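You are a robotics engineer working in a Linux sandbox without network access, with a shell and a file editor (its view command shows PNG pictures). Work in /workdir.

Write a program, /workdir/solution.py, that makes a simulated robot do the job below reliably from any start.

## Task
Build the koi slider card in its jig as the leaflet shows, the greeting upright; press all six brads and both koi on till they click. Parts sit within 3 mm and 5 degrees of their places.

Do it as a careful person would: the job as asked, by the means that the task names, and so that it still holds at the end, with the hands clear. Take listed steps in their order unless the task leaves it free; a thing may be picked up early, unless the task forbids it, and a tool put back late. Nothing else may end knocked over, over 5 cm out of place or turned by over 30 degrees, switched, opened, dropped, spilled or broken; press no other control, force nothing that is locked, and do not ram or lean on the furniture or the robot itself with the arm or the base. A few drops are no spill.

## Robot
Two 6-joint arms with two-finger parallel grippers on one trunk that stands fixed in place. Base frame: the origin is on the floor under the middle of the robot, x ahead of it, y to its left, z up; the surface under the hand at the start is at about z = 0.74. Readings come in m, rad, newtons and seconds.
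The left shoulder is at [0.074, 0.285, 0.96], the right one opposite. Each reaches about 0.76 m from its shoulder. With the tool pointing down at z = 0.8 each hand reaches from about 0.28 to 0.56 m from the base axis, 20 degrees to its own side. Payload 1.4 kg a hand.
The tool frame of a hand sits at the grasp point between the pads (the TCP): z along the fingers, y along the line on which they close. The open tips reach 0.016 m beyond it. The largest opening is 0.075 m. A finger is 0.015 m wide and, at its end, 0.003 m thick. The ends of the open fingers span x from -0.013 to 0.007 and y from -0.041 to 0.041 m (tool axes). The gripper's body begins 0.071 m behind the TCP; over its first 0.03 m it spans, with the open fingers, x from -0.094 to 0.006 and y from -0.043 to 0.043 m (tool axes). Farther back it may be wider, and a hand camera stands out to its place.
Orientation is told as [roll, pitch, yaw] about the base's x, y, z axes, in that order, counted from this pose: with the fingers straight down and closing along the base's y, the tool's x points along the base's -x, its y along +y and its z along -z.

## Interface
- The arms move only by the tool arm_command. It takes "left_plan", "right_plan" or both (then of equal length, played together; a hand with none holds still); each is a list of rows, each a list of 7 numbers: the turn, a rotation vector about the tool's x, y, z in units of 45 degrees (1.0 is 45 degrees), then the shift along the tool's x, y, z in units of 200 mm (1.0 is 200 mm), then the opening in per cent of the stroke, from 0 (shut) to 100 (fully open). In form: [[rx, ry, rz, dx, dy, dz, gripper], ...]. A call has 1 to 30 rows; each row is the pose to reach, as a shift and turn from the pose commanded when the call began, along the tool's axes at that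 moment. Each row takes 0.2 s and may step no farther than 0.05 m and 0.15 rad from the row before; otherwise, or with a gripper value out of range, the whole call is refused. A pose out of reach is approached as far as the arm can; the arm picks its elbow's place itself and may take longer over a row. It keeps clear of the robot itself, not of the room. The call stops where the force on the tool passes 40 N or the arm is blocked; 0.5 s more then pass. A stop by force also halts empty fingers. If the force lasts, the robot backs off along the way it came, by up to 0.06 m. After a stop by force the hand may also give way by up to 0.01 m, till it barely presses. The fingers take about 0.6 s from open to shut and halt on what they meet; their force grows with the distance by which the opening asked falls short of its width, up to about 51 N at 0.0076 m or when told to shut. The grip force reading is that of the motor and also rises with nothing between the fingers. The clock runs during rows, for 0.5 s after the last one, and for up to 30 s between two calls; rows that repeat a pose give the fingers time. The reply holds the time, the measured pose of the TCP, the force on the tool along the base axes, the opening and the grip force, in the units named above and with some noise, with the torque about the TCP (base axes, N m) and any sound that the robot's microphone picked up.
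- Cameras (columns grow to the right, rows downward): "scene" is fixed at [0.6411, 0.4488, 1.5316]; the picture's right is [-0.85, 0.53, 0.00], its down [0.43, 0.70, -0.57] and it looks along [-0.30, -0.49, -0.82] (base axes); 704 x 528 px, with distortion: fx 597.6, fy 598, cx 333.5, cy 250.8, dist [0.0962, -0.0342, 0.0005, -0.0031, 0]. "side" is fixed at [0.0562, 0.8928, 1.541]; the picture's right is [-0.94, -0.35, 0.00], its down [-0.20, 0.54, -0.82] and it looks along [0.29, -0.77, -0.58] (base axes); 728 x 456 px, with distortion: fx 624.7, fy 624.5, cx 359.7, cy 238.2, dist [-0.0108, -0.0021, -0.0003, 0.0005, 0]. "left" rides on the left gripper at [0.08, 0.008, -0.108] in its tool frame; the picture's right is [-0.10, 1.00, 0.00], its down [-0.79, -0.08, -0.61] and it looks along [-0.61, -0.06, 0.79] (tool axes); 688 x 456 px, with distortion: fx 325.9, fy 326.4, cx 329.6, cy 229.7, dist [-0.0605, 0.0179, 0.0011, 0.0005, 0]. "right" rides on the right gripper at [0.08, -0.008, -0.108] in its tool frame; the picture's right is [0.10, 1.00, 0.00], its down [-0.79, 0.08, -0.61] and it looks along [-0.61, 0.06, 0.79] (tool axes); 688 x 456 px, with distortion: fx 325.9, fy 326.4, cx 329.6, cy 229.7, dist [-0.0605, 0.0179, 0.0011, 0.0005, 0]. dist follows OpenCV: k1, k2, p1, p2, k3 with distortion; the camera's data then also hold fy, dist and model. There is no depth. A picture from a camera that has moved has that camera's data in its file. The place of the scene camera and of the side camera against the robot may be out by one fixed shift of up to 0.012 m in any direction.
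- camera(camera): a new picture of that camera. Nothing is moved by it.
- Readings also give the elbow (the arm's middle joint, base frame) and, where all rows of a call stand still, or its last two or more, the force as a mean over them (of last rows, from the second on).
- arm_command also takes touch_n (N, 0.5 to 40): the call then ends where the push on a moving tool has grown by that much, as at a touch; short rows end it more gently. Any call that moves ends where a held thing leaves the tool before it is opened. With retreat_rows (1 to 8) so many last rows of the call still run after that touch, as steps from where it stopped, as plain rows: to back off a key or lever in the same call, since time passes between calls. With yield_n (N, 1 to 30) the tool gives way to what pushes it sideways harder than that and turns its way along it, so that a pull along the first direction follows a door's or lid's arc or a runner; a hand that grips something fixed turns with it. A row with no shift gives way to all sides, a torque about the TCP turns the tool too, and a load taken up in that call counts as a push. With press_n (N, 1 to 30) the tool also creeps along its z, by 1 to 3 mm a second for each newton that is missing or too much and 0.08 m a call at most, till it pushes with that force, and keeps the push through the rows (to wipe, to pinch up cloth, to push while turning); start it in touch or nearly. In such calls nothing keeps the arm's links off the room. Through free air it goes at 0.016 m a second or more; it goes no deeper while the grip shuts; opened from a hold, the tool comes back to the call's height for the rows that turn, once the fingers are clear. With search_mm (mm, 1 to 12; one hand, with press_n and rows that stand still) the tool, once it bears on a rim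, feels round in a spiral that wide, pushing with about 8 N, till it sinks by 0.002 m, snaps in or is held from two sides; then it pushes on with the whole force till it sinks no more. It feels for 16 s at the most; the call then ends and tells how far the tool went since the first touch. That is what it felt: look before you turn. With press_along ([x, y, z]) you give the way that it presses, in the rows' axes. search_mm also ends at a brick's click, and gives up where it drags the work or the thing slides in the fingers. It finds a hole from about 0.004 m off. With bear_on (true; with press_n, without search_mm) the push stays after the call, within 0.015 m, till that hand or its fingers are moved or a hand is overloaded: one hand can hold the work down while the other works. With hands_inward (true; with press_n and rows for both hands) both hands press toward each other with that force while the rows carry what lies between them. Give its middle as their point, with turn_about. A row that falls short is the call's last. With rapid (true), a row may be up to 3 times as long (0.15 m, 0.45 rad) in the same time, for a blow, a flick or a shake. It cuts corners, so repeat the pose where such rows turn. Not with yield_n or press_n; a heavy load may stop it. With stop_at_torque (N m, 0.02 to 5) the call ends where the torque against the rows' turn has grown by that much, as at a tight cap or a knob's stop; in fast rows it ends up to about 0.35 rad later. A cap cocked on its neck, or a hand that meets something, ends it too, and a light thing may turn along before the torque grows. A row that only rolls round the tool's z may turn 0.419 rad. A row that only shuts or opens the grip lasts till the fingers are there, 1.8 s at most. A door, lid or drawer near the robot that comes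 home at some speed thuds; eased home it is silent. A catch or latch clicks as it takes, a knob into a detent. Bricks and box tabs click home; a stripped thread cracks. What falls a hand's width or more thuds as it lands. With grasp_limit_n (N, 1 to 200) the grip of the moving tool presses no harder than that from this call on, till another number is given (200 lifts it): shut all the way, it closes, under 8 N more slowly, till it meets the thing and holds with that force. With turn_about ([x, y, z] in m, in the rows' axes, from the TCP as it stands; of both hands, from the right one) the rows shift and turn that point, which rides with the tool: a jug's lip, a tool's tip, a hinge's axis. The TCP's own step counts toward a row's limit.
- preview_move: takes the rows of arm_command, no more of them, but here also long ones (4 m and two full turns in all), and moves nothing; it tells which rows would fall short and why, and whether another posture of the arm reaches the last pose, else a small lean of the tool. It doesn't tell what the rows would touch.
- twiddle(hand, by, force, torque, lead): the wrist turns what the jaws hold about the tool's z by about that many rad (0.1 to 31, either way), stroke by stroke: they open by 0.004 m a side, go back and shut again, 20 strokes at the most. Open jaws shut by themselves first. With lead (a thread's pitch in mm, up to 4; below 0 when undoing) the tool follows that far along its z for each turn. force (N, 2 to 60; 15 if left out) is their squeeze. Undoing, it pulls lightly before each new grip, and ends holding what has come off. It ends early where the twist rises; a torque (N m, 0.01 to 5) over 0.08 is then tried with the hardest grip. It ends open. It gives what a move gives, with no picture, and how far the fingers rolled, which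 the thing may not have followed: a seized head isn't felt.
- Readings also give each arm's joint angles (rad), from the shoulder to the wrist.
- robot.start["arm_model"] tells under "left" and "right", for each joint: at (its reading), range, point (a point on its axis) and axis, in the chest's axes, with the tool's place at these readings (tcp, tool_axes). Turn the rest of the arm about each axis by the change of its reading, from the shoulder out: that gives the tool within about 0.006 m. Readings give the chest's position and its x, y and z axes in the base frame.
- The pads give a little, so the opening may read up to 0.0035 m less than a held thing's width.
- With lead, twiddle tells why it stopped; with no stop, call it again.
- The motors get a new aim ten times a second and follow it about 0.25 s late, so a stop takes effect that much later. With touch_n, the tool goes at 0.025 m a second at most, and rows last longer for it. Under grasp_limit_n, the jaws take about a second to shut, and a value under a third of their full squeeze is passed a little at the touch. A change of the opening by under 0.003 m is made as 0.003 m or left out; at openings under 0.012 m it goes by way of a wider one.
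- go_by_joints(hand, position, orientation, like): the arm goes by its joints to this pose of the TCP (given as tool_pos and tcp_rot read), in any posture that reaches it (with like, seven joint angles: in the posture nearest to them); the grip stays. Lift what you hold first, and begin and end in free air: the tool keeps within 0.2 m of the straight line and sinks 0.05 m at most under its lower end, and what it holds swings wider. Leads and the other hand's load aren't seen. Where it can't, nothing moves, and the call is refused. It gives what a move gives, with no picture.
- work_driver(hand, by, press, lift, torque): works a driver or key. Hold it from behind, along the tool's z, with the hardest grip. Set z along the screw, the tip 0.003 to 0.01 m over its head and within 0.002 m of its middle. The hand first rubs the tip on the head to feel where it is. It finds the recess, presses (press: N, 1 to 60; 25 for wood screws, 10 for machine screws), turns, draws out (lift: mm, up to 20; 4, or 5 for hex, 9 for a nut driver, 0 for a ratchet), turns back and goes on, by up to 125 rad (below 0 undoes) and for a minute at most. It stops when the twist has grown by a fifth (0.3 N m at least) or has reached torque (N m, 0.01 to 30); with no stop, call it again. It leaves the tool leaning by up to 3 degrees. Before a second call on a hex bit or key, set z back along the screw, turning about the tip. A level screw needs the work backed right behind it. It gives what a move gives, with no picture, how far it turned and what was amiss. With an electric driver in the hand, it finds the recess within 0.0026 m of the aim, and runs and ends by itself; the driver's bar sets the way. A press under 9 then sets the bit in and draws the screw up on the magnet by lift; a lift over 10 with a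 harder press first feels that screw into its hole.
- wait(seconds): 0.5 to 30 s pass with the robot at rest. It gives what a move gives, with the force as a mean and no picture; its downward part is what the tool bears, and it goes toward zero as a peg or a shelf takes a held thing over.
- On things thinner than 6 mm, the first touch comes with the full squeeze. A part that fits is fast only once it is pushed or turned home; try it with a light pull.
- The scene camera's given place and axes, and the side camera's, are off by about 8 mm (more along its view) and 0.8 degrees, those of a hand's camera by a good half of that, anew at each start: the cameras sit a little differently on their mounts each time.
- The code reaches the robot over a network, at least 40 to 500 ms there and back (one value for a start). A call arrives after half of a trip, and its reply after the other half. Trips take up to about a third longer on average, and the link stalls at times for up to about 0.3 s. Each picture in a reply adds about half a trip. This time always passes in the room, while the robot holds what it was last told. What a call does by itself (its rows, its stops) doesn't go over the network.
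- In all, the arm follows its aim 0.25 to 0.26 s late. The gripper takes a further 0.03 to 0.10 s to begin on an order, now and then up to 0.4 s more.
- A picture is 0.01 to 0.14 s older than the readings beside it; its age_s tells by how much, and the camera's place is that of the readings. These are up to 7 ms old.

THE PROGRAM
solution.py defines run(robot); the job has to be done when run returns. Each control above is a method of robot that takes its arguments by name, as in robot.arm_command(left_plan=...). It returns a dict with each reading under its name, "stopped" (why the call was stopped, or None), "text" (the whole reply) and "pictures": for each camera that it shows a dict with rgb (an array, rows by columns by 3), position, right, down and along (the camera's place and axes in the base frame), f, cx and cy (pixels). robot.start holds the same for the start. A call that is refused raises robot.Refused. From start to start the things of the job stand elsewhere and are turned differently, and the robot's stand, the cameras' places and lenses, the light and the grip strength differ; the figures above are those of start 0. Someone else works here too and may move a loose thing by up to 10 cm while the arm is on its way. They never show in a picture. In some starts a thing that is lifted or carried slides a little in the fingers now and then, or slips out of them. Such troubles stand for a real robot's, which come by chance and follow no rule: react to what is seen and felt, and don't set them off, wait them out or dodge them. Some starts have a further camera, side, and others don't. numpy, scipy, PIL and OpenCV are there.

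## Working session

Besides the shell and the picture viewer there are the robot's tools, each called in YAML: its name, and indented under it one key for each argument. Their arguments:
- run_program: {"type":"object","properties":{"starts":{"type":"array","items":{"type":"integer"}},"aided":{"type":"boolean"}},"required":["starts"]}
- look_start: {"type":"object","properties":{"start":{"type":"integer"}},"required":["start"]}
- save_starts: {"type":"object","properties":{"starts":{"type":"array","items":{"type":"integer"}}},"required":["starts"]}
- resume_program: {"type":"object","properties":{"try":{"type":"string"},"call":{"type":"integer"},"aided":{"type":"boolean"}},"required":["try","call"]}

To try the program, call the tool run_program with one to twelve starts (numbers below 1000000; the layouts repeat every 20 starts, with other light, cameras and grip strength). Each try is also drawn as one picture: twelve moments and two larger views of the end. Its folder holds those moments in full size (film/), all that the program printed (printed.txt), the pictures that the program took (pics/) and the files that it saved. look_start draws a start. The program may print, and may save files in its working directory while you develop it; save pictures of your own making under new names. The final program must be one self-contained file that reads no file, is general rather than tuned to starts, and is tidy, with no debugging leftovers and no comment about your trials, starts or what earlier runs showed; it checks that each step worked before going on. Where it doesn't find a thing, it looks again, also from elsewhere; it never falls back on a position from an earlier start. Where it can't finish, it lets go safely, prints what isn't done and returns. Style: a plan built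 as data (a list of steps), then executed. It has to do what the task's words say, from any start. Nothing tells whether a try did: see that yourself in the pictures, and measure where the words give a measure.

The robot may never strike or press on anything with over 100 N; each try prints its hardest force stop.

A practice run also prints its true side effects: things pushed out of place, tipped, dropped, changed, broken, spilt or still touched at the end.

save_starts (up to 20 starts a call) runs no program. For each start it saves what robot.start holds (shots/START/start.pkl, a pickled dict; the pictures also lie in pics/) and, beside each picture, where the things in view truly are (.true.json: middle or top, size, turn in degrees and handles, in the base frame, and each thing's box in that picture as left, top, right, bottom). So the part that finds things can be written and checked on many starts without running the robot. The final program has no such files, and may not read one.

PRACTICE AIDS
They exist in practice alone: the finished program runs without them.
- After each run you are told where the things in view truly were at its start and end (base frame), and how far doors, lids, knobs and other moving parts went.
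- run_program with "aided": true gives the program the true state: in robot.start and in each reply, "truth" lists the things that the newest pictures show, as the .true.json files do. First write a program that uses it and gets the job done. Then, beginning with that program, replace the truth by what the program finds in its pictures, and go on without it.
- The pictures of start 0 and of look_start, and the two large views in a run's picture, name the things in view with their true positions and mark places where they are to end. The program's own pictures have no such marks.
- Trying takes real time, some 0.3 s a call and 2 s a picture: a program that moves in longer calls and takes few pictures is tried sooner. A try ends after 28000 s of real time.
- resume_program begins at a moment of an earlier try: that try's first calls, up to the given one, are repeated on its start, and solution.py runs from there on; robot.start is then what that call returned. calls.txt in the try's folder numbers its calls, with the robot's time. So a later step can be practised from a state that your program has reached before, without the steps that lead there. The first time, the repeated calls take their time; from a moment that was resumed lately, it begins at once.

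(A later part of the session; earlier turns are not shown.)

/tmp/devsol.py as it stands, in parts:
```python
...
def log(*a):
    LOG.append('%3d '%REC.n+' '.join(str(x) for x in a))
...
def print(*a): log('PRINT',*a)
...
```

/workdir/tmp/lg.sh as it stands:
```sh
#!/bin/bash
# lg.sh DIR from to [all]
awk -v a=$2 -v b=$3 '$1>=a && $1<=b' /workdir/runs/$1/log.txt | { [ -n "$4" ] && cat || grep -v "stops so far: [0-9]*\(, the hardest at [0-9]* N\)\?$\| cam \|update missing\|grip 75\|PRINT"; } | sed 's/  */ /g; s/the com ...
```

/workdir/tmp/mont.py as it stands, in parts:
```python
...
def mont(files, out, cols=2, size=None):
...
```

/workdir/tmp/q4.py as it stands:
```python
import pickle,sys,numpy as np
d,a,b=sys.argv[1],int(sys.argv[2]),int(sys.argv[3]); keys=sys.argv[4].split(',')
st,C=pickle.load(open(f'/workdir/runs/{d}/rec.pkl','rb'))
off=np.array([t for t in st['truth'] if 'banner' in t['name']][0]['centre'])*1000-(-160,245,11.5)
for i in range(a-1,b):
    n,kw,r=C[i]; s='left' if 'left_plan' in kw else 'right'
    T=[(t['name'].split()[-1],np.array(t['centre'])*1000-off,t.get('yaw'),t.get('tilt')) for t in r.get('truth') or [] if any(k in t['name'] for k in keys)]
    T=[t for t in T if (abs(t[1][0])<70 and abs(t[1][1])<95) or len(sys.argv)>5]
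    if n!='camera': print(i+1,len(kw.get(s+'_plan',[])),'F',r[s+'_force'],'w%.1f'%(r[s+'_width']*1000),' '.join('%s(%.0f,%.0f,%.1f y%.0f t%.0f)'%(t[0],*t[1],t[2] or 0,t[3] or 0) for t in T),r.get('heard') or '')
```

run_program:
  starts: [285,287,293,294,295,296,297,298,299,300,301,302]
  aided: true

```text
start 285: the program ran to its end; ended at 1422 s after 911 calls; force stops 0; side effects: none; picture: runs/050_start285/film.png
truly, at the start (base frame, m): black spacer strip middle [0.559, -0.25, 0.761], turned -90.0 degrees; black spacer strip middle [0.511, -0.25, 0.761], turned -90.0 degrees; black spacer strip middle [0.463, -0.25, 0.761], turned -90.0 degrees; mint green inked band middle [0.472, 0.24, 0.76], turned -90.0 degrees; teal inked band middle [0.397, 0.24, 0.76], turned -90.0 degrees; blue inked band middle [0.547, 0.24, 0.76], turned -90.0 degrees; greeting banner middle [0.327, 0.24, 0.76], turned -90.0 degrees; lily pad middle [0.327, -0.195, 0.76], turned -90.0 degrees; white slider middle [0.434, 0.119, 0.755], turned 15.0 degrees; lily pad middle [0.327, -0.295, 0.76], turned -90.0 degrees; white slider middle [0.387, -0.009, 0.755], turned 152.0 degrees; orange koi middle [0.397, -0.192, 0.761], turned -90.0 degrees; orange koi middle [0.397, -0.292, 0.761], turned -90.0 degrees; gold brad middle [0.351, 0.081, 0.754], turned 116.0 degrees; gold brad middle [0.521, 0.12, 0.754], turned 100.0 degrees; gold brad middle [0.386, -0.107, 0.754], turned 65.0 degrees
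truly, at the end (base frame, m): black spacer strip middle [0.443, -0.005, 0.754], turned -90.0 degrees; black spacer strip middle [0.532, -0.006, 0.754], turned -90.0 degrees; black spacer strip middle [0.488, -0.005, 0.754], turned -90.0 degrees; mint green inked band middle [0.532, -0.006, 0.757], turned -90.0 degrees; teal inked band middle [0.488, -0.006, 0.757], turned -90.0 degrees; blue inked band middle [0.443, -0.005, 0.757], turned -90.0 degrees; greeting banner middle [0.443, -0.005, 0.76], turned -90.0 degrees; lily pad middle [0.531, 0.069, 0.76], turned -90.0 degrees; white slider middle [0.465, -0.006, 0.758], turned 120.0 degrees; lily pad middle [0.532, -0.08, 0.76], turned -90.0 degrees; white slider middle [0.509, -0.004, 0.758], turned -178.0 degrees; orange koi middle [0.465, -0.003, 0.764], turned -91.0 degrees; orange koi middle [0.509, -0.002, 0.764], turned -90.0 degrees; gold brad middle [0.532, 0.069, 0.768], turned -123.0 degrees; gold brad middle [0.488, 0.069, 0.765], turned 84.0 degrees; gold brad middle [0.488, -0.079, 0.765], turned 141.0 degrees

start 287: the program ran to its end; ended at 1602 s after 940 calls; force stops 0; side effects: none; picture: runs/050_start287/film.png
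truly, at the start (base frame, m): black spacer strip middle [0.559, -0.25, 0.761], turned -90.0 degrees; black spacer strip middle [0.511, -0.25, 0.761], turned -90.0 degrees; black spacer strip middle [0.463, -0.25, 0.761], turned -90.0 degrees; mint green inked band middle [0.472, 0.24, 0.76], turned -90.0 degrees; teal inked band middle [0.397, 0.24, 0.76], turned -90.0 degrees; blue inked band middle [0.547, 0.24, 0.76], turned -90.0 degrees; greeting banner middle [0.327, 0.24, 0.76], turned -90.0 degrees; lily pad middle [0.327, -0.195, 0.76], turned -90.0 degrees; white slider middle [0.376, -0.004, 0.755], turned -80.0 degrees; lily pad middle [0.327, -0.295, 0.76], turned -90.0 degrees; white slider middle [0.371, 0.116, 0.755], turned 54.0 degrees; orange koi middle [0.397, -0.192, 0.761], turned -90.0 degrees; orange koi middle [0.397, -0.292, 0.761], turned -90.0 degrees; gold brad middle [0.26, 0.156, 0.745], turned 17.0 degrees; gold brad middle [0.265, -0.024, 0.745], turned 124.0 degrees; gold brad middle [0.268, 0.365, 0.745], turned 74.0 degrees
truly, at the end (base frame, m): black spacer strip middle [0.443, -0.004, 0.754], turned -90.0 degrees; black spacer strip middle [0.532, -0.004, 0.754], turned -90.0 degrees; mint green inked band middle [0.532, -0.005, 0.757], turned -90.0 degrees; teal inked band middle [0.488, -0.005, 0.757], turned -90.0 degrees; blue inked band middle [0.443, -0.005, 0.757], turned -90.0 degrees; greeting banner middle [0.444, -0.005, 0.76], turned -90.0 degrees; lily pad middle [0.532, 0.069, 0.76], turned -90.0 degrees; white slider middle [0.509, -0.004, 0.758], turned -48.0 degrees; lily pad middle [0.531, -0.078, 0.76], turned -91.0 degrees; white slider middle [0.466, -0.003, 0.758], turned 146.0 degrees; orange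 koi middle [0.466, 0.0, 0.764], turned -90.0 degrees; orange koi middle [0.509, -0.001, 0.764], turned -89.0 degrees; gold brad middle [0.444, -0.079, 0.768], turned 119.0 degrees; gold brad middle [0.444, 0.069, 0.768], turned 49.0 degrees; gold brad middle [0.532, 0.069, 0.768], turned -180.0 degrees; gold brad middle [0.488, 0.069, 0.765], turned 126.0 degrees
solution.py:1856: UserWarning: Gimbal lock detected. Setting third angle to zero since it is not possible to uniquely determine all angles.
  return parts and next_move(self, parts, seat)

start 293: the program ran to its end; ended at 1471 s after 866 calls; force stops 1, the hardest at 40 N; side effects: none; picture: runs/050_start293/film.png
truly, at the start (base frame, m): black spacer strip middle [0.559, -0.1, 0.761], turned -90.0 degrees; black spacer strip middle [0.511, -0.1, 0.761], turned -90.0 degrees; black spacer strip middle [0.463, -0.1, 0.761], turned -90.0 degrees; mint green inked band middle [0.472, 0.39, 0.76], turned -90.0 degrees; teal inked band middle [0.397, 0.39, 0.76], turned -90.0 degrees; blue inked band middle [0.547, 0.39, 0.76], turned -90.0 degrees; greeting banner middle [0.327, 0.39, 0.76], turned -90.0 degrees; lily pad middle [0.327, -0.045, 0.76], turned -90.0 degrees; white slider middle [0.37, 0.185, 0.755], turned -90.0 degrees; lily pad middle [0.327, -0.145, 0.76], turned -90.0 degrees; white slider middle [0.375, 0.236, 0.755], turned 152.0 degrees; orange koi middle [0.397, -0.042, 0.761], turned -90.0 degrees; orange koi middle [0.397, -0.142, 0.761], turned -90.0 degrees; gold brad middle [0.6, 0.329, 0.745], turned 76.0 degrees; gold brad middle [0.311, 0.035, 0.754], turned -46.0 degrees; gold brad middle [0.358, -0.085, 0.754], turned 173.0 degrees
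truly, at the end (base frame, m): black spacer strip middle [0.443, 0.145, 0.754], turned -90.0 degrees; black spacer strip middle [0.488, 0.146, 0.754], turned -90.0 degrees; black spacer strip middle [0.532, 0.145, 0.754], turned -90.0 degrees; mint green inked band middle [0.532, 0.144, 0.757], turned -90.0 degrees; teal inked band middle [0.487, 0.145, 0.757], turned -90.0 degrees; blue inked band middle [0.444, 0.145, 0.757], turned -90.0 degrees; greeting banner middle [0.443, 0.146, 0.76], turned -90.0 degrees; lily pad middle [0.532, 0.219, 0.76], turned -90.0 degrees; white slider middle [0.511, 0.146, 0.758], turned -32.0 degrees; lily pad middle [0.532, 0.071, 0.76], turned -91.0 degrees; white slider middle [0.465, 0.147, 0.758], turned 147.0 degrees; orange koi middle [0.511, 0.148, 0.764], turned -89.0 degrees; orange koi middle [0.465, 0.149, 0.764], turned -90.0 degrees; gold brad middle [0.443, 0.219, 0.768], turned 61.0 degrees; gold brad middle [0.531, 0.219, 0.768], turned 59.0 degrees; gold brad middle [0.487, 0.219, 0.765], turned 128.0 degrees

start 294: the program ran to its end; ended at 1485 s after 857 calls; force stops 0; side effects: none; picture: runs/050_start294/film.png
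truly, at the start (base frame, m): black spacer strip middle [0.509, -0.3, 0.761], turned -90.0 degrees; black spacer strip middle [0.461, -0.3, 0.761], turned -90.0 degrees; black spacer strip middle [0.413, -0.3, 0.761], turned -90.0 degrees; mint green inked band middle [0.422, 0.19, 0.76], turned -90.0 degrees; teal inked band middle [0.347, 0.19, 0.76], turned -90.0 degrees; blue inked band middle [0.497, 0.19, 0.76], turned -90.0 degrees; greeting banner middle [0.277, 0.19, 0.76], turned -90.0 degrees; lily pad middle [0.277, -0.245, 0.76], turned -90.0 degrees; white slider middle [0.336, 0.022, 0.755], turned -60.0 degrees; lily pad middle [0.277, -0.345, 0.76], turned -90.0 degrees; white slider middle [0.32, -0.095, 0.755], turned -90.0 degrees; orange koi middle [0.347, -0.242, 0.761], turned -90.0 degrees; orange koi middle [0.347, -0.342, 0.761], turned -90.0 degrees; gold brad middle [0.205, 0.003, 0.745], turned 17.0 degrees; gold brad middle [0.229, -0.061, 0.754], turned -74.0 degrees; gold brad middle [0.33, -0.179, 0.754], turned 6.0 degrees
truly, at the end (base frame, m): black spacer strip middle [0.481, -0.054, 0.754], turned -90.0 degrees; black spacer strip middle [0.393, -0.054, 0.754], turned -90.0 degrees; black spacer strip middle [0.436, -0.054, 0.754], turned -90.0 degrees; mint green inked band middle [0.48, -0.054, 0.757], turned -90.0 degrees; teal inked band middle [0.436, -0.055, 0.757], turned -90.0 degrees; blue inked band middle [0.392, -0.054, 0.757], turned -90.0 degrees; greeting banner middle [0.392, -0.054, 0.76], turned -90.0 degrees; lily pad middle [0.48, 0.02, 0.76], turned -79.0 degrees; white slider middle [0.459, -0.053, 0.758], turned -121.0 degrees; lily pad middle [0.48, -0.129, 0.76], turned -96.0 degrees; white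 slider middle [0.415, -0.053, 0.758], turned -104.0 degrees; orange koi middle [0.415, -0.051, 0.764], turned -90.0 degrees; orange koi middle [0.459, -0.051, 0.764], turned -91.0 degrees; gold brad middle [0.393, -0.128, 0.768], turned 119.0 degrees; gold brad middle [0.393, 0.02, 0.768], turned -164.0 degrees; gold brad middle [0.481, -0.128, 0.768], turned -8.0 degrees

start 295: the program ran to its end; ended at 1340 s after 900 calls; force stops 0; side effects: none; picture: runs/050_start295/film.png
truly, at the start (base frame, m): black spacer strip middle [0.509, -0.3, 0.761], turned -90.0 degrees; black spacer strip middle [0.461, -0.3, 0.761], turned -90.0 degrees; black spacer strip middle [0.413, -0.3, 0.761], turned -90.0 degrees; mint green inked band middle [0.422, 0.19, 0.76], turned -90.0 degrees; teal inked band middle [0.347, 0.19, 0.76], turned -90.0 degrees; blue inked band middle [0.497, 0.19, 0.76], turned -90.0 degrees; greeting banner middle [0.277, 0.19, 0.76], turned -90.0 degrees; lily pad middle [0.277, -0.245, 0.76], turned -90.0 degrees; white slider middle [0.334, 0.027, 0.755], turned -177.0 degrees; lily pad middle [0.277, -0.345, 0.76], turned -90.0 degrees; white slider middle [0.337, -0.072, 0.755], turned 94.0 degrees; orange koi middle [0.347, -0.242, 0.761], turned -90.0 degrees; orange koi middle [0.347, -0.342, 0.761], turned -90.0 degrees; gold brad middle [0.306, 0.064, 0.754], turned 4.0 degrees; gold brad middle [0.3, -0.014, 0.754], turned 149.0 degrees; gold brad middle [0.211, -0.046, 0.747], turned 91.0 degrees
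truly, at the end (base frame, m): black spacer strip middle [0.482, -0.054, 0.754], turned -90.0 degrees; mint green inked band middle [0.482, -0.055, 0.757], turned -90.0 degrees; teal inked band middle [0.438, -0.055, 0.757], turned -90.0 degrees; blue inked band middle [0.393, -0.055, 0.757], turned -90.0 degrees; greeting banner middle [0.393, -0.054, 0.76], turned -90.0 degrees; lily pad middle [0.482, -0.129, 0.76], turned -91.0 degrees; white slider middle [0.416, -0.053, 0.758], turned 153.0 degrees; lily pad middle [0.482, 0.019, 0.76], turned -91.0 degrees; white slider middle [0.461, -0.054, 0.758], turned 94.0 degrees; orange koi middle [0.416, -0.051, 0.764], turned -91.0 degrees; orange koi middle [0.461, -0.051, 0.764], turned -91.0 degrees; gold brad middle [0.482, 0.019, 0.768], turned -86.0 degrees; gold brad middle [0.438, 0.019, 0.765], turned 59.0 degrees; gold brad middle [0.394, -0.129, 0.768], turned -27.0 degrees; gold brad middle [0.394, 0.019, 0.768], turned -112.0 degrees; gold brad middle [0.438, -0.129, 0.765], turned 21.0 degrees

start 296: the program ran to its end; ended at 1575 s after 909 calls; force stops 0; side effects: none; picture: runs/050_start296/film.png
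truly, at the start (base frame, m): black spacer strip middle [0.609, -0.2, 0.761], turned -90.0 degrees; black spacer strip middle [0.561, -0.2, 0.761], turned -90.0 degrees; black spacer strip middle [0.513, -0.2, 0.761], turned -90.0 degrees; mint green inked band middle [0.522, 0.29, 0.76], turned -90.0 degrees; teal inked band middle [0.447, 0.29, 0.76], turned -90.0 degrees; blue inked band middle [0.597, 0.29, 0.76], turned -90.0 degrees; greeting banner middle [0.377, 0.29, 0.76], turned -90.0 degrees; lily pad middle [0.377, -0.145, 0.76], turned -90.0 degrees; white slider middle [0.431, 0.137, 0.755], turned 4.0 degrees; lily pad middle [0.377, -0.245, 0.76], turned -90.0 degrees; white slider middle [0.42, 0.005, 0.755], turned -90.0 degrees; orange koi middle [0.447, -0.142, 0.761], turned -90.0 degrees; orange koi middle [0.447, -0.242, 0.761], turned -90.0 degrees; gold brad middle [0.382, 0.008, 0.754], turned 173.0 degrees; gold brad middle [0.428, -0.06, 0.754], turned -145.0 degrees; gold brad middle [0.599, -0.081, 0.754], turned 172.0 degrees
truly, at the end (base frame, m): black spacer strip middle [0.494, 0.045, 0.754], turned -90.0 degrees; black spacer strip middle [0.537, 0.045, 0.754], turned -90.0 degrees; black spacer strip middle [0.582, 0.046, 0.754], turned -90.0 degrees; mint green inked band middle [0.582, 0.045, 0.757], turned -90.0 degrees; teal inked band middle [0.537, 0.046, 0.757], turned -90.0 degrees; blue inked band middle [0.493, 0.045, 0.757], turned -90.0 degrees; greeting banner middle [0.493, 0.046, 0.76], turned -90.0 degrees; lily pad middle [0.582, 0.119, 0.76], turned -90.0 degrees; white slider middle [0.558, 0.045, 0.758], turned 31.0 degrees; lily pad middle [0.582, -0.028, 0.76], turned -90.0 degrees; white slider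 middle [0.515, 0.045, 0.758], turned 105.0 degrees; orange koi middle [0.515, 0.047, 0.764], turned -90.0 degrees; orange koi middle [0.558, 0.048, 0.764], turned -91.0 degrees; gold brad middle [0.538, -0.029, 0.765], turned 112.0 degrees; gold brad middle [0.582, -0.029, 0.768], turned -144.0 degrees; gold brad middle [0.494, -0.029, 0.768], turned -161.0 degrees

start 297: the program ran to its end; ended at 1605 s after 853 calls; force stops 0; side effects: none; picture: runs/050_start297/film.png
truly, at the start (base frame, m): black spacer strip middle [0.559, -0.1, 0.761], turned -90.0 degrees; black spacer strip middle [0.511, -0.1, 0.761], turned -90.0 degrees; black spacer strip middle [0.463, -0.1, 0.761], turned -90.0 degrees; mint green inked band middle [0.472, 0.39, 0.76], turned -90.0 degrees; teal inked band middle [0.397, 0.39, 0.76], turned -90.0 degrees; blue inked band middle [0.547, 0.39, 0.76], turned -90.0 degrees; greeting banner middle [0.327, 0.39, 0.76], turned -90.0 degrees; lily pad middle [0.327, -0.045, 0.76], turned -90.0 degrees; white slider middle [0.377, 0.259, 0.755], turned 159.0 degrees; lily pad middle [0.327, -0.145, 0.76], turned -90.0 degrees; white slider middle [0.38, 0.2, 0.755], turned 20.0 degrees; orange koi middle [0.397, -0.042, 0.761], turned -90.0 degrees; orange koi middle [0.397, -0.142, 0.761], turned -90.0 degrees; gold brad middle [0.265, 0.445, 0.745], turned 126.0 degrees; gold brad middle [0.6, 0.134, 0.745], turned 14.0 degrees; gold brad middle [0.263, 0.292, 0.745], turned 45.0 degrees
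truly, at the end (base frame, m): black spacer strip middle [0.442, 0.145, 0.754], turned -90.0 degrees; mint green inked band middle [0.531, 0.145, 0.757], turned -90.0 degrees; teal inked band middle [0.486, 0.146, 0.757], turned -90.0 degrees; blue inked band middle [0.442, 0.145, 0.757], turned -90.0 degrees; greeting banner middle [0.442, 0.145, 0.76], turned -90.0 degrees; lily pad middle [0.53, 0.219, 0.76], turned -91.0 degrees; white slider middle [0.507, 0.146, 0.758], turned 96.0 degrees; lily pad middle [0.53, 0.071, 0.76], turned -87.0 degrees; white slider middle [0.464, 0.145, 0.758], turned 6.0 degrees; orange koi middle [0.507, 0.148, 0.764], turned -91.0 degrees; orange koi middle [0.464, 0.148, 0.764], turned -89.0 degrees; gold brad middle [0.442, 0.219, 0.768], turned 111.0 degrees; gold brad middle [0.486, 0.219, 0.765], turned -1.0 degrees; gold brad middle [0.531, 0.071, 0.768], turned -90.0 degrees; gold brad middle [0.53, 0.219, 0.768], turned 57.0 degrees; gold brad middle [0.443, 0.071, 0.768], turned 28.0 degrees

start 298: the program ran to its end; ended at 1222 s after 831 calls; force stops 0; side effects: none; picture: runs/050_start298/film.png
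truly, at the start (base frame, m): black spacer strip middle [0.509, -0.3, 0.761], turned -90.0 degrees; black spacer strip middle [0.461, -0.3, 0.761], turned -90.0 degrees; black spacer strip middle [0.413, -0.3, 0.761], turned -90.0 degrees; mint green inked band middle [0.422, 0.19, 0.76], turned -90.0 degrees; teal inked band middle [0.347, 0.19, 0.76], turned -90.0 degrees; blue inked band middle [0.497, 0.19, 0.76], turned -90.0 degrees; greeting banner middle [0.277, 0.19, 0.76], turned -90.0 degrees; lily pad middle [0.277, -0.245, 0.76], turned -90.0 degrees; white slider middle [0.33, 0.044, 0.755], turned -132.0 degrees; lily pad middle [0.277, -0.345, 0.76], turned -90.0 degrees; white slider middle [0.32, -0.095, 0.755], turned -90.0 degrees; orange koi middle [0.347, -0.242, 0.761], turned -90.0 degrees; orange koi middle [0.347, -0.342, 0.761], turned -90.0 degrees; gold brad middle [0.235, 0.224, 0.754], turned 127.0 degrees; gold brad middle [0.219, 0.107, 0.748], turned 111.0 degrees; gold brad middle [0.278, -0.07, 0.754], turned 76.0 degrees
truly, at the end (base frame, m): black spacer strip middle [0.393, -0.054, 0.754], turned -90.0 degrees; black spacer strip middle [0.438, -0.055, 0.754], turned -90.0 degrees; black spacer strip middle [0.482, -0.055, 0.754], turned -90.0 degrees; mint green inked band middle [0.481, -0.055, 0.757], turned -90.0 degrees; teal inked band middle [0.438, -0.054, 0.757], turned -90.0 degrees; blue inked band middle [0.392, -0.055, 0.757], turned -90.0 degrees; greeting banner middle [0.392, -0.055, 0.76], turned -90.0 degrees; lily pad middle [0.482, 0.019, 0.76], turned -90.0 degrees; white slider middle [0.459, -0.054, 0.758], turned 152.0 degrees; lily pad middle [0.481, -0.128, 0.76], turned -89.0 degrees; white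 slider middle [0.414, -0.055, 0.758], turned -94.0 degrees; orange koi middle [0.459, -0.051, 0.764], turned -91.0 degrees; orange koi middle [0.414, -0.052, 0.764], turned -90.0 degrees; gold brad middle [0.393, 0.019, 0.768], turned 5.0 degrees; gold brad middle [0.393, -0.129, 0.768], turned -160.0 degrees; gold brad middle [0.481, 0.019, 0.768], turned -165.0 degrees

start 299: the program ran to its end; ended at 1340 s after 888 calls; force stops 0; side effects: none; picture: runs/050_start299/film.png
truly, at the start (base frame, m): black spacer strip middle [0.559, -0.15, 0.761], turned -90.0 degrees; black spacer strip middle [0.511, -0.15, 0.761], turned -90.0 degrees; black spacer strip middle [0.463, -0.15, 0.761], turned -90.0 degrees; mint green inked band middle [0.472, 0.34, 0.76], turned -90.0 degrees; teal inked band middle [0.397, 0.34, 0.76], turned -90.0 degrees; blue inked band middle [0.547, 0.34, 0.76], turned -90.0 degrees; greeting banner middle [0.327, 0.34, 0.76], turned -90.0 degrees; lily pad middle [0.327, -0.095, 0.76], turned -90.0 degrees; white slider middle [0.378, 0.154, 0.755], turned 34.0 degrees; lily pad middle [0.327, -0.195, 0.76], turned -90.0 degrees; white slider middle [0.392, 0.201, 0.755], turned -176.0 degrees; orange koi middle [0.397, -0.092, 0.761], turned -90.0 degrees; orange koi middle [0.397, -0.192, 0.761], turned -90.0 degrees; gold brad middle [0.284, 0.241, 0.754], turned -124.0 degrees; gold brad middle [0.256, 0.091, 0.745], turned -47.0 degrees; gold brad middle [0.58, 0.048, 0.754], turned -46.0 degrees
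truly, at the end (base frame, m): black spacer strip middle [0.443, 0.095, 0.754], turned -90.0 degrees; black spacer strip middle [0.488, 0.095, 0.754], turned -90.0 degrees; black spacer strip middle [0.532, 0.094, 0.754], turned -90.0 degrees; mint green inked band middle [0.532, 0.094, 0.757], turned -90.0 degrees; teal inked band middle [0.488, 0.095, 0.757], turned -90.0 degrees; blue inked band middle [0.443, 0.094, 0.757], turned -90.0 degrees; greeting banner middle [0.443, 0.094, 0.76], turned -90.0 degrees; lily pad middle [0.531, 0.168, 0.76], turned -90.0 degrees; white slider middle [0.464, 0.094, 0.758], turned 68.0 degrees; lily pad middle [0.531, 0.021, 0.76], turned -90.0 degrees; white slider middle [0.509, 0.095, 0.758], turned 78.0 degrees; orange koi middle [0.509, 0.098, 0.764], turned -89.0 degrees; orange koi middle [0.464, 0.097, 0.764], turned -88.0 degrees; gold brad middle [0.532, 0.169, 0.768], turned -34.0 degrees; gold brad middle [0.443, 0.021, 0.768], turned 155.0 degrees; gold brad middle [0.444, 0.169, 0.768], turned -30.0 degrees

start 300: the program ran to its end; ended at 1320 s after 899 calls; force stops 0; side effects: none; picture: runs/050_start300/film.png
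truly, at the start (base frame, m): black spacer strip middle [0.559, -0.3, 0.761], turned -90.0 degrees; black spacer strip middle [0.511, -0.3, 0.761], turned -90.0 degrees; black spacer strip middle [0.463, -0.3, 0.761], turned -90.0 degrees; mint green inked band middle [0.472, 0.19, 0.76], turned -90.0 degrees; teal inked band middle [0.397, 0.19, 0.76], turned -90.0 degrees; blue inked band middle [0.547, 0.19, 0.76], turned -90.0 degrees; greeting banner middle [0.327, 0.19, 0.76], turned -90.0 degrees; lily pad middle [0.327, -0.245, 0.76], turned -90.0 degrees; white slider middle [0.383, -0.036, 0.755], turned -130.0 degrees; lily pad middle [0.327, -0.345, 0.76], turned -90.0 degrees; white slider middle [0.382, 0.015, 0.755], turned 57.0 degrees; orange koi middle [0.397, -0.242, 0.761], turned -90.0 degrees; orange koi middle [0.397, -0.342, 0.761], turned -90.0 degrees; gold brad middle [0.39, -0.174, 0.754], turned -125.0 degrees; gold brad middle [0.598, 0.039, 0.745], turned -145.0 degrees; gold brad middle [0.313, -0.137, 0.754], turned -117.0 degrees
truly, at the end (base frame, m): black spacer strip middle [0.443, -0.055, 0.754], turned -90.0 degrees; black spacer strip middle [0.488, -0.055, 0.754], turned -90.0 degrees; black spacer strip middle [0.532, -0.055, 0.754], turned -90.0 degrees; mint green inked band middle [0.532, -0.055, 0.757], turned -90.0 degrees; teal inked band middle [0.488, -0.055, 0.757], turned -90.0 degrees; blue inked band middle [0.443, -0.055, 0.757], turned -90.0 degrees; greeting banner middle [0.443, -0.055, 0.76], turned -90.0 degrees; lily pad middle [0.532, 0.02, 0.76], turned -90.0 degrees; white slider middle [0.509, -0.055, 0.758], turned -87.0 degrees; lily pad middle [0.532, -0.129, 0.76], turned -90.0 degrees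; white slider middle [0.466, -0.054, 0.758], turned -18.0 degrees; orange koi middle [0.466, -0.052, 0.764], turned -90.0 degrees; orange koi middle [0.509, -0.052, 0.764], turned -90.0 degrees; gold brad middle [0.487, 0.019, 0.765], turned -171.0 degrees; gold brad middle [0.443, -0.129, 0.768], turned 155.0 degrees; gold brad middle [0.531, 0.019, 0.768], turned -88.0 degrees

start 301: the program ran to its end; ended at 1378 s after 881 calls; force stops 0; side effects: none; picture: runs/050_start301/film.png
truly, at the start (base frame, m): black spacer strip middle [0.559, -0.15, 0.761], turned -90.0 degrees; black spacer strip middle [0.511, -0.15, 0.761], turned -90.0 degrees; black spacer strip middle [0.463, -0.15, 0.761], turned -90.0 degrees; mint green inked band middle [0.472, 0.34, 0.76], turned -90.0 degrees; teal inked band middle [0.397, 0.34, 0.76], turned -90.0 degrees; blue inked band middle [0.547, 0.34, 0.76], turned -90.0 degrees; greeting banner middle [0.327, 0.34, 0.76], turned -90.0 degrees; lily pad middle [0.327, -0.095, 0.76], turned -90.0 degrees; white slider middle [0.437, 0.221, 0.755], turned -16.0 degrees; lily pad middle [0.327, -0.195, 0.76], turned -90.0 degrees; white slider middle [0.373, 0.09, 0.755], turned 66.0 degrees; orange koi middle [0.397, -0.092, 0.761], turned -90.0 degrees; orange koi middle [0.397, -0.192, 0.761], turned -90.0 degrees; gold brad middle [0.288, 0.333, 0.754], turned 72.0 degrees; gold brad middle [0.381, 0.017, 0.754], turned -43.0 degrees; gold brad middle [0.579, 0.181, 0.754], turned -36.0 degrees
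truly, at the end (base frame, m): black spacer strip middle [0.443, 0.096, 0.754], turned -90.0 degrees; black spacer strip middle [0.487, 0.096, 0.754], turned -90.0 degrees; mint green inked band middle [0.532, 0.096, 0.757], turned -90.0 degrees; teal inked band middle [0.488, 0.096, 0.757], turned -90.0 degrees; blue inked band middle [0.443, 0.096, 0.757], turned -90.0 degrees; greeting banner middle [0.444, 0.095, 0.76], turned -90.0 degrees; lily pad middle [0.532, 0.17, 0.76], turned -90.0 degrees; white slider middle [0.51, 0.097, 0.758], turned -92.0 degrees; lily pad middle [0.532, 0.022, 0.76], turned -91.0 degrees; white slider middle [0.465, 0.096, 0.758], turned 80.0 degrees; orange koi middle [0.51, 0.099, 0.764], turned -90.0 degrees; orange koi middle [0.465, 0.098, 0.764], turned -91.0 degrees; gold brad middle [0.531, 0.022, 0.768], turned -78.0 degrees; gold brad middle [0.531, 0.17, 0.768], turned -73.0 degrees; gold brad middle [0.487, 0.022, 0.765], turned -67.0 degrees; gold brad middle [0.487, 0.17, 0.765], turned -128.0 degrees

start 302: the program ran to its end; ended at 1285 s after 879 calls; force stops 0; side effects: none; picture: runs/050_start302/film.png
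truly, at the start (base frame, m): black spacer strip middle [0.459, -0.3, 0.761], turned -90.0 degrees; black spacer strip middle [0.411, -0.3, 0.761], turned -90.0 degrees; black spacer strip middle [0.363, -0.3, 0.761], turned -90.0 degrees; mint green inked band middle [0.372, 0.19, 0.76], turned -90.0 degrees; teal inked band middle [0.297, 0.19, 0.76], turned -90.0 degrees; blue inked band middle [0.447, 0.19, 0.76], turned -90.0 degrees; greeting banner middle [0.227, 0.19, 0.76], turned -90.0 degrees; lily pad middle [0.227, -0.245, 0.76], turned -90.0 degrees; white slider middle [0.27, 0.017, 0.755], turned 124.0 degrees; lily pad middle [0.227, -0.345, 0.76], turned -90.0 degrees; white slider middle [0.27, -0.095, 0.755], turned -90.0 degrees; orange koi middle [0.297, -0.242, 0.761], turned -90.0 degrees; orange koi middle [0.297, -0.342, 0.761], turned -90.0 degrees; gold brad middle [0.169, -0.03, 0.745], turned -104.0 degrees; gold brad middle [0.182, -0.296, 0.754], turned -109.0 degrees; gold brad middle [0.221, -0.101, 0.754], turned 60.0 degrees
truly, at the end (base frame, m): black spacer strip middle [0.343, -0.054, 0.754], turned -90.0 degrees; black spacer strip middle [0.388, -0.054, 0.754], turned -90.0 degrees; black spacer strip middle [0.431, -0.054, 0.754], turned -90.0 degrees; mint green inked band middle [0.431, -0.055, 0.757], turned -90.0 degrees; teal inked band middle [0.388, -0.054, 0.757], turned -90.0 degrees; blue inked band middle [0.343, -0.055, 0.757], turned -90.0 degrees; greeting banner middle [0.344, -0.055, 0.76], turned -90.0 degrees; lily pad middle [0.431, -0.128, 0.76], turned -90.0 degrees; white slider middle [0.367, -0.053, 0.758], turned 95.0 degrees; lily pad middle [0.431, 0.02, 0.76], turned -76.0 degrees;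 white slider middle [0.409, -0.054, 0.758], turned -105.0 degrees; orange koi middle [0.367, -0.051, 0.764], turned -90.0 degrees; orange koi middle [0.409, -0.052, 0.764], turned -90.0 degrees; gold brad middle [0.343, -0.128, 0.768], turned -133.0 degrees; gold brad middle [0.343, 0.02, 0.768], turned 27.0 degrees; gold brad middle [0.387, -0.129, 0.765], turned 45.0 degrees
```

```bash
cd /workdir/runs; for d in 050_*; do echo "== $d snaps $(grep -c 'heard: snap' $d/log.txt)"; grep -h "PRINT\|Traceback" $d/log.txt | cut -c1-170; done
```

```text
== 050_start285 snaps 8
== 050_start287 snaps 8
494 PRINT press brad on the far right pin: the brad is not where it was
== 050_start293 snaps 8
752 PRINT press koi on the far slider: the left arm was stopped (stopped in row 14 (left hand): the force on the tool passed its limit at 40 N (the readings are from afte
== 050_start294 snaps 8
== 050_start295 snaps 8
== 050_start296 snaps 8
246 PRINT lay mint band on the far strip: the left arm was stopped (stopped in row 6 (left hand): the held thing left the tool; the commanded pose is now the measured one
== 050_start297 snaps 8
739 PRINT press koi on the near slider: the koi is not where it was
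== 050_start298 snaps 8
== 050_start299 snaps 8
== 050_start300 snaps 8
== 050_start301 snaps 8
== 050_start302 snaps 8
674 PRINT press brad on the near right pin: the right arm was stopped (out of reach)
676 PRINT press brad on the near right pin: the right arm was stopped (out of reach)
694 PRINT press brad on the near right pin: the right arm was stopped (out of reach)
```

```bash
cd /workdir/tmp; ./lg.sh 050_start293 728 790 | cut -c1-200 | grep -v "^73[0-9] lower" | head -50; grep "^752.*>>" ../runs/050_start293/log.txt | cut -c1-400; echo; python3 q4.py 050_start293 748 756 koi,slider | cut -c1-200; echo ....; ./lg.sh 050_start302 668 700 | cut -c1-190 | head -24
```

```text
730 fit koi seen 161 sup 0.76 [20 0.7 38.8 0.6 0.3 0.3] mv [0 0 0 0.1 -0.2 -0.7] T [0 -0.6 0.2] y-89 t2
735 fit koi seen 185 sup 0.81 [21.2 0.4 25.4 -0.1 0.2 -0.2] mv [0 0 0 0 -0.2 -0.3] T [0.7 -0.4 0.6] y-89 t1
749 lower left 0.8 calls 14 miss [-1.3 0.1 -0.8 2.2 3.7 0.3] lag 12.5 Fz 4.3
750 grip 0 width 49.8 force 56.7
751 press 16 F [-0.9, 0.8, 0.7] tool [21 2.5 28.6 -0.4 -10.2 1.1] w 49.8
752 >> heard: snap | stops so far: 1, the hardest at 40 N | stopped in row 14 (left hand): the force on the tool passed its limit at 40 N (the reading
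753 grip 55.8 width 55.8 force 0.1
757 ##### step 18 koi on the near slider
763 located True slider [-23.3 -0.3 3 0 0 0] T [0.3 -0.7 0] y150 t0
763 === koi right at [-89.9 -290.5 8 0 0 0.4] SET DOWN cost 0.82 grip [-95.9 -287.6 29 0 -30 0.4] seat [-105 0 0 0 0 0] release [-111 3 21 0 -30 0] 1.
767 fit koi seen 113 sup 1.00 [-89.9 -290.4 8 0 0 0.5] mv [-0.1 0.1 0 0 0 2] T [0 -0.5 0] y-90 t0
770 lower left -0.1 calls 3 miss [-0.1 -0.7 0.1 0.5 3 -0.4] lag 3.0 Fz 0.2
771 fit koi seen 106 sup 1.00 [-89.9 -290.5 8.1 0 0 0.4] mv [0 -0.1 0.1 0 0 -1.6] T [-0.1 -0.5 -0.1] y-90 t0
775 lower left -0.1 calls 4 miss [0.7 0.4 0.1 3.3 -2.8 -1.9] lag 2.7 Fz 0.9
776 grip 0 width 50.0 force 27.2
777 fit koi seen 100 sup 0.97 [-90.2 -290.5 8.4 0 0 -0.2] mv [-0.3 0 -0.7 0.4 -0.1 -11.3] T [0.2 0.6 0.6] y-90 t1
781 fit koi seen 176 sup 0.78 [-102.7 0.6 44.6 0.3 -0.1 0] mv [-0.1 0.1 0 0.1 -0.1 0.1] T [-0.3 -0.5 0.4] y-90 t1
788 lower left -4.0 calls 7 miss [1.1 1.1 4 1.1 -5.7 0.1] lag 1.0 Fz -0.1
789 fit koi seen 118 sup 0.86 [-106.5 -0.6 9.8 0 0.3 0] mv [0 0 0.1 0.3 -0.1 -1] T [-1.6 -0.3 0.2] y-89 t1
752    >> heard: snap | stops so far: 1, the hardest at 40 N | stopped in row 14 (left hand): the force on the tool passed its limit at 40 N (the readings are from after the stop); the commanded pose is now the measured one

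748 3 F [-0.9, 0.5, 2.8] w50.2 slider(24,1,9.5 y-32 t1) slider(-23,-1,9.5 y150 t0) koi(24,3,16.5 y-89 t1) 
749 3 F [-1.4, 0.8, 4.3] w50.2 slider(24,1,9.5 y-32 t1) slider(-23,-1,9.5 y150 t0) koi(25,3,16.5 y-89 t1) 
750 1 F [-1.0, -0.8, 3.6] w49.8 slider(25,1,9.5 y-32 t1) slider(-23,-1,9.5 y150 t0) koi(25,3,16.5 y-89 t1) 
751 25 F [-0.9, 0.8, 0.7] w49.8 slider(24,1,9.5 y-32 t1) slider(-23,-1,9.5 y150 t0) koi(25,3,17.5 y-89 t1) 
752 25 F [1.7, -0.1, -0.5] w49.8 slider(24,0,10.5 y-32 t0) slider(-23,-1,9.5 y150 t0) koi(24,3,16.5 y-89 t0) snap
753 1 F [-0.3, -0.2, -0.7] w55.8 slider(24,0,9.5 y-32 t0) slider(-23,-1,9.5 y150 t0) koi(24,3,15.5 y-89 t0) 
754 4 F [5.1, -1.4, -0.5] w55.8 slider(24,0,9.5 y-32 t0) slider(-23,-1,9.5 y150 t0) koi(24,3,15.5 y-89 t0) 
755 3 F [2.1, -1.1, -0.8] w55.8 slider(24,0,9.5 y-32 t0) slider(-23,-1,9.5 y150 t0) koi(24,3,15.5 y-89 t0) 
756 2 F [-0.4, 0.2, -0.2] w55.8 slider(24,0,9.5 y-32 t0) slider(-23,-1,9.5 y150 t0) koi(24,3,15.5 y-89 t0) 
....
668 ##### step 16 brad on the near right pin
668 === brad right at [-218.5 24.7 -9 0 0 0] SET DOWN cost 2.16 grip [-219.5 24.7 10.8 0 15 0] seat [0 -140 0 0 0 15] release [-1 -140.3 19.8 0 15 15]
674 >> right hand out of reach, approached as far as the arm can: row 19 (row 19: the arm would meet the robot's body; short by 0.007 m and 0.175 rad)
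674 === brad right at [-218.6 24.8 -9 0 0 0] SET DOWN cost 2.16 grip [-219.6 24.8 10.8 0 15 0] seat [0 -140 0 0 0 15] release [-1 -140.3 19.8 0 15 15]
676 >> right hand out of reach, approached as far as the arm can: row 2 (row 2: the arm would meet the robot's body; short by 0.012 m and 0.105 rad)
679 === brad right at [-218.6 24.8 -9 0 0 0] SET DOWN cost 2.28 grip [-214.3 24.8 14.7 0 35 0] seat [0 -140 0 0 0 90] release [0 -135.8 23.7 0 35 90] 
681 fit brad seen 59 sup 0.78 [-218.2 24.8 -9 0 0 0] mv [0.3 0 0 0 0 0] T [0.2 0.2 -0.2] y-104 t0
685 lower left -0.3 calls 4 miss [-1 0.1 0.3 -2.6 -0.1 5] lag 0.3 Fz 0.9
686 fit brad seen 59 sup 0.92 [-218.5 25.1 -9 0 0 0] mv [-0.2 0.4 0 0 0 0] T [0.5 -0.1 -0.2] y-104 t0
690 lower left 0.3 calls 4 miss [-0.1 -1.7 -0.3 -2.8 2.3 -0.7] lag -0.1 Fz -0.4
691 grip 0 width 12.5 force 26.9
692 fit brad seen 21 sup 1.00 [-218.2 25.2 -8 0 0 0] mv [0.2 0 0 0 0 0] T [0.2 0.8 -0.2] y-103 t1
694 >> right hand out of reach, approached as far as the arm can: row 2 (row 2: the arm would meet the robot's body; short by 0.007 m and 0.0 rad)
699 fit brad seen 17 sup 0.53 [-34.9 -139.3 44.6 0.5 -0.3 -44.6] mv [-0.3 0.3 0 0 0 0] T [0 1.3 0.1] y-147 t2
```

```bash
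cd /workdir/tmp; cat mont.py; cat ov.py; python3 - <<'EOF'
import cv2
from mont import mont
ims=[]
for n in ['476_right','481_right','487_right','498_right','510_right','513_right','515_right','543_right','557_right']:
    im=cv2.imread(f'../runs/049_start285/pics/{n}.png'); im=cv2.resize(im[40:380,110:560],None,fx=0.95,fy=0.95); cv2.putText(im,n,(5,20),0,0.6,(0,255,255),2); ims.append(im)
mont(ims,'m1.png',3)
EOF
```

```text
import sys, cv2, numpy as np
def mont(files, out, cols=2, size=None):
    ims=[cv2.imread(f) if isinstance(f,str) else f for f in files]
    if size is None: size=(max(i.shape[1] for i in ims), max(i.shape[0] for i in ims))
    o=[]
    for i in ims:
        s=min(size[0]/i.shape[1], size[1]/i.shape[0])
        r=cv2.resize(i,None,fx=s,fy=s,interpolation=cv2.INTER_AREA if s<1 else cv2.INTER_CUBIC)
        c=np.zeros((size[1],size[0],3),np.uint8); c[:min(r.shape[0],size[1]),:min(r.shape[1],size[0])]=r[:size[1],:size[0]]; o.append(c)
    while len(o)%cols: o.append(np.zeros_like(o[0]))
    cv2.imwrite(out,np.vstack([np.hstack(o[k:k+cols]) for k in range(0,len(o),cols)]))
if __name__=='__main__':
    mont(sys.argv[3:],sys.argv[1],int(sys.argv[2]))
from replay import *
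import numpy as np
from mont import mont
def overlay(m,v,things,wanted=None,scale=1,crop=None):
    im=v.image.clip(0,255).astype(np.uint8)[...,::-1].copy(); im[v.hidden]=im[v.hidden]*0.6+np.array([50,0,0])
    im=cv2.resize(im,None,fx=scale,fy=scale,interpolation=cv2.INTER_CUBIC)
    pts,nr,ci,co=v.edges(things,things if wanted is None else wanted)
    if len(pts):
        px=v.project(pts); o=v.seek(px,nr,ci,co,3)
        for p,e in zip(px,o):
            x,y=((p+0.5)*scale-0.5).round().astype(int); c=(0,255,0) if abs(e)<1.2 else (0,0,255); im[max(y,0):y+1+(scale>1),max(x,0):x+1+(scale>1)]=c
    if crop is not None:
        c=((v.project(crop[0])+0.5)*scale).astype(int); r=int(crop[1]*scale); im=cv2.copyMakeBorder(im,r,r,r,r,0); c=np.clip(c,0,np.array(im.shape[1::-1])-2*r); im=im[c[1]:c[1]+2*r,c[0]:c[0]+2*r]
    return im
def grab(d,calls,scale=1,crop=None,stop=None):
    """overlay of each look as it stands when the next call is made"""
    out={}
    def patch(m):
        op=m.Arm.picture; state={}
        def pic(self):
            v=op(self); state['v']=v; state['n']=m.REC.n; return v
        m.Arm.picture=pic
        og=m.Recorder.__getattr__
        def ga(s,name):
            if state.get('n') in calls and state['n'] not in out:
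                v=state['v']; im=overlay(m,v,m.S.things,None,scale,crop(m) if crop else None); cv2.putText(im,str(state['n']),(5,20),0,0.7,(0,255,255),2); out[state['n']]=im
            return og(s,name)
        m.Recorder.__getattr__=ga
    m=replay(d,stop or max(calls)+1,patch); return m,[out[c] for c in calls if c in out]
if __name__=='__main__':
    m,ims=grab('../runs/'+sys.argv[1],eval(sys.argv[2])); mont(ims,'m1.png',2)
```

View /workdir/tmp/m1.png

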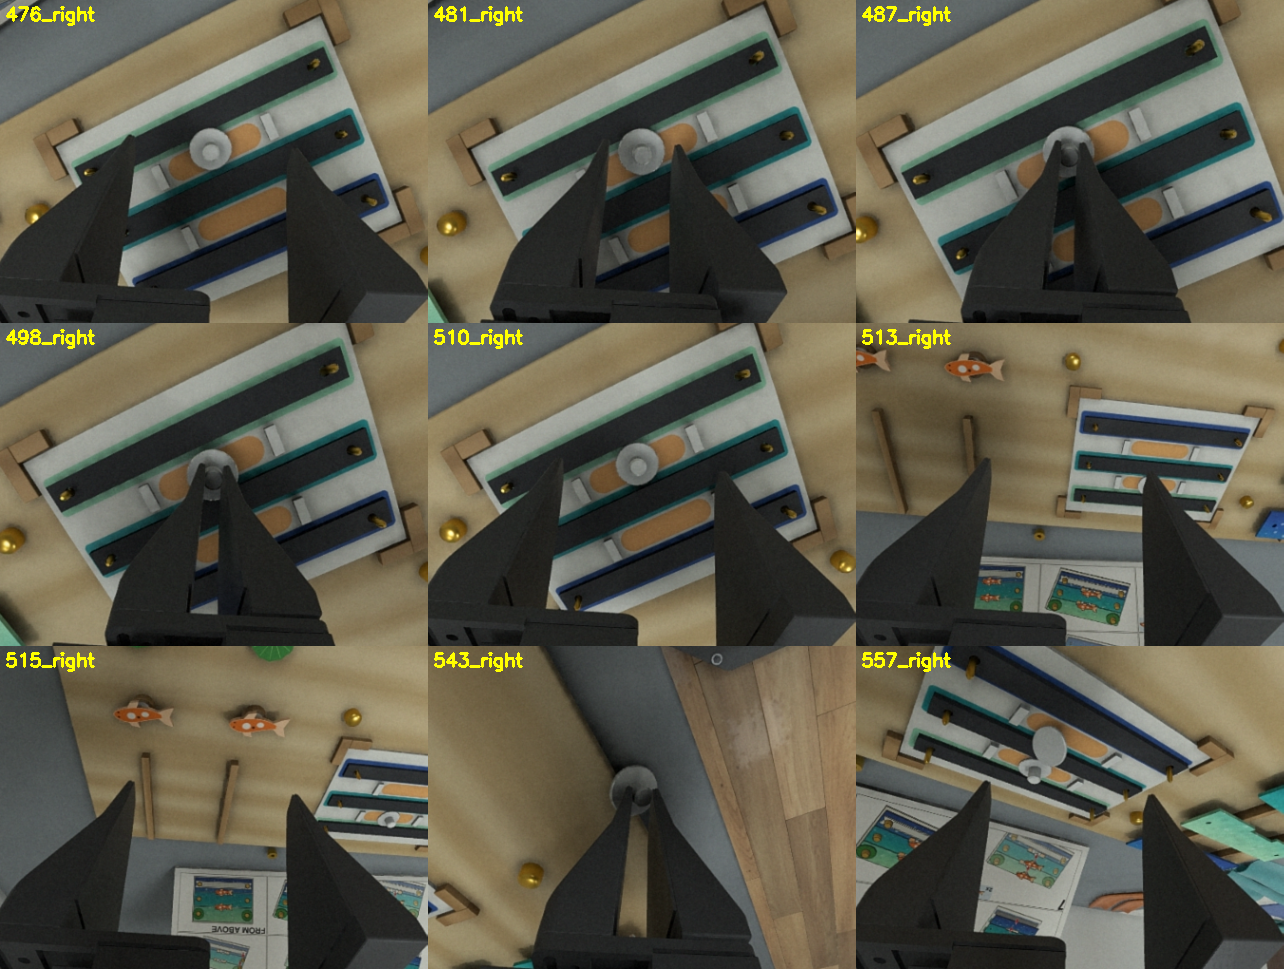

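```bash
cd /workdir/tmp; python3 - <<'EOF'
import cv2
from mont import mont
ims=[]
for n in ['190_right','209_right','225_right','239_left','263_left','275_left','296_left','310_right','332_right','344_right','365_right','412_left','433_left','467_left','562_right','567_right']:
    im=cv2.imread(f'../runs/049_start285/pics/{n}.png'); im=cv2.resize(im[60:340,150:520],None,fx=0.85,fy=0.85); cv2.putText(im,n,(5,20),0,0.6,(0,255,255),2); ims.append(im)
mont(ims,'m1.png',4)
EOF
```

```text
(no output)
```

View /workdir/tmp/m1.png

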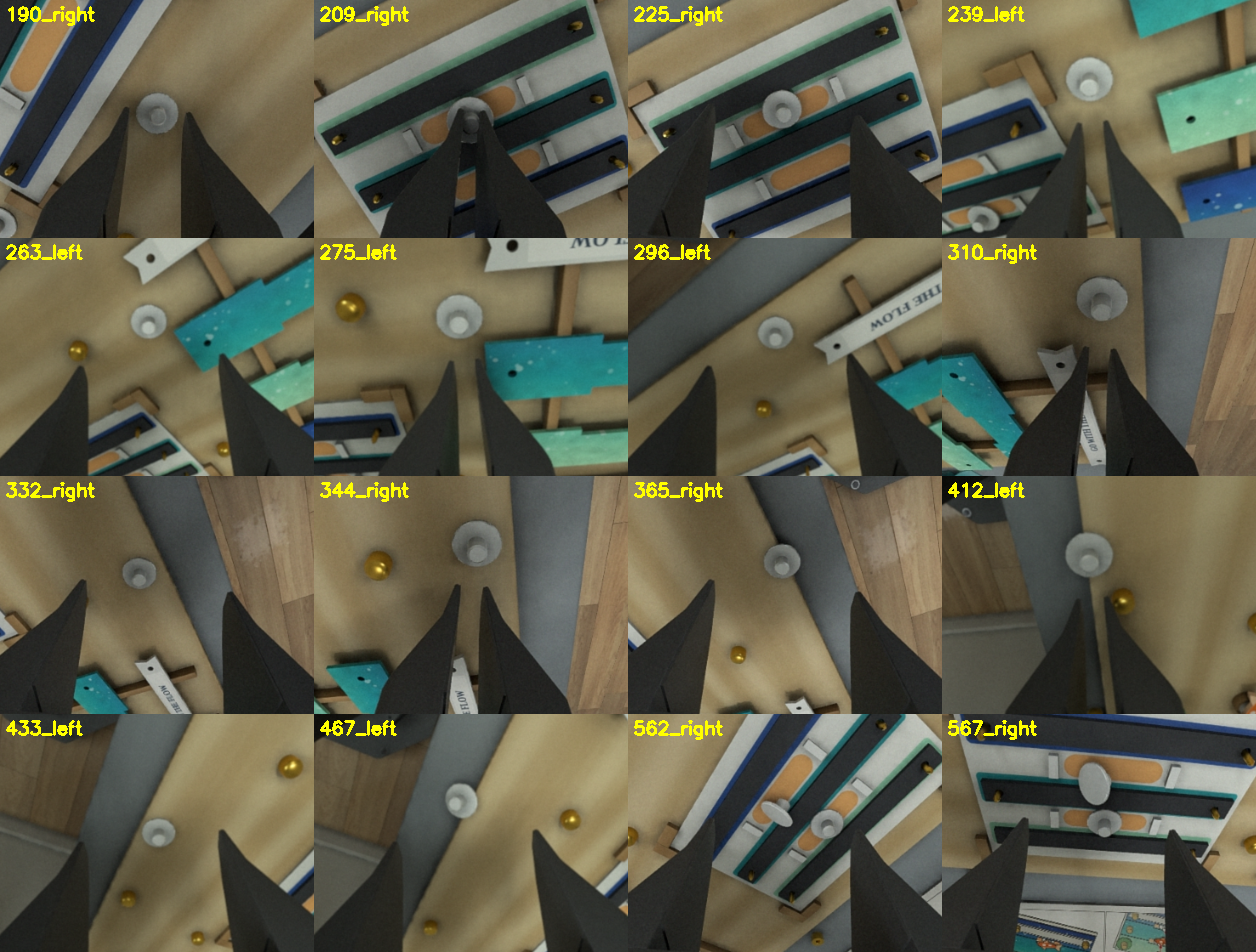

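```bash
cd /workdir/runs; python3 - <<'EOF'
import glob,re,os,collections
n=0
for d in sorted(glob.glob('0[3-5]*_start*')):
    f=d+'/log.txt' if os.path.exists(d+'/log.txt') else d+'/printed.txt'
    if not os.path.exists(f): continue
    t=open(f).read()
    if f.endswith('log.txt') and '##### step 0 ' not in t: continue
    n+=1
    for l in t.split('\n'):
        if ('left the tool' in l or 'slipped out' in l) and ('PRINT' in l or f.endswith('printed.txt')):
            print(d,l[:52],'FAIL' if 'not done' in t else 'ok'); 
print(n)
EOF
```

```text
037_start121 824 PRINT press brad on the near right pin: the righ ok
037_start132 283 PRINT lay teal band on the middle strip: the lef ok
039_start150 258 PRINT lay mint band on the far strip: the left a ok
041_start166 541 PRINT lay blue band on the near strip: the left  FAIL
041_start183 1497 PRINT press koi on the far slider: the right ar FAIL
043_start206 380 PRINT lay blue band on the near strip: the left  ok
046_start243 1060 PRINT press koi on the near slider: the right a ok
046_start246 894 PRINT press brad on the near right pin: the righ ok
046_start251 276 PRINT lay teal band on the middle strip: the rig ok
046_start251 280 PRINT lay teal band on the middle strip: the tea ok
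047_start256 347 PRINT lay blue band on the near strip: the left  ok
047_start257 275 PRINT lay teal band on the middle strip: the lef ok
047_start258 239 PRINT lay mint band on the far strip: the left a ok
047_start266 891 PRINT press brad on the near right pin: the righ FAIL
049_start285 lay slider in the near lane: the right arm was stopp FAIL
050_start296 246 PRINT lay mint band on the far strip: the left a ok
102
```

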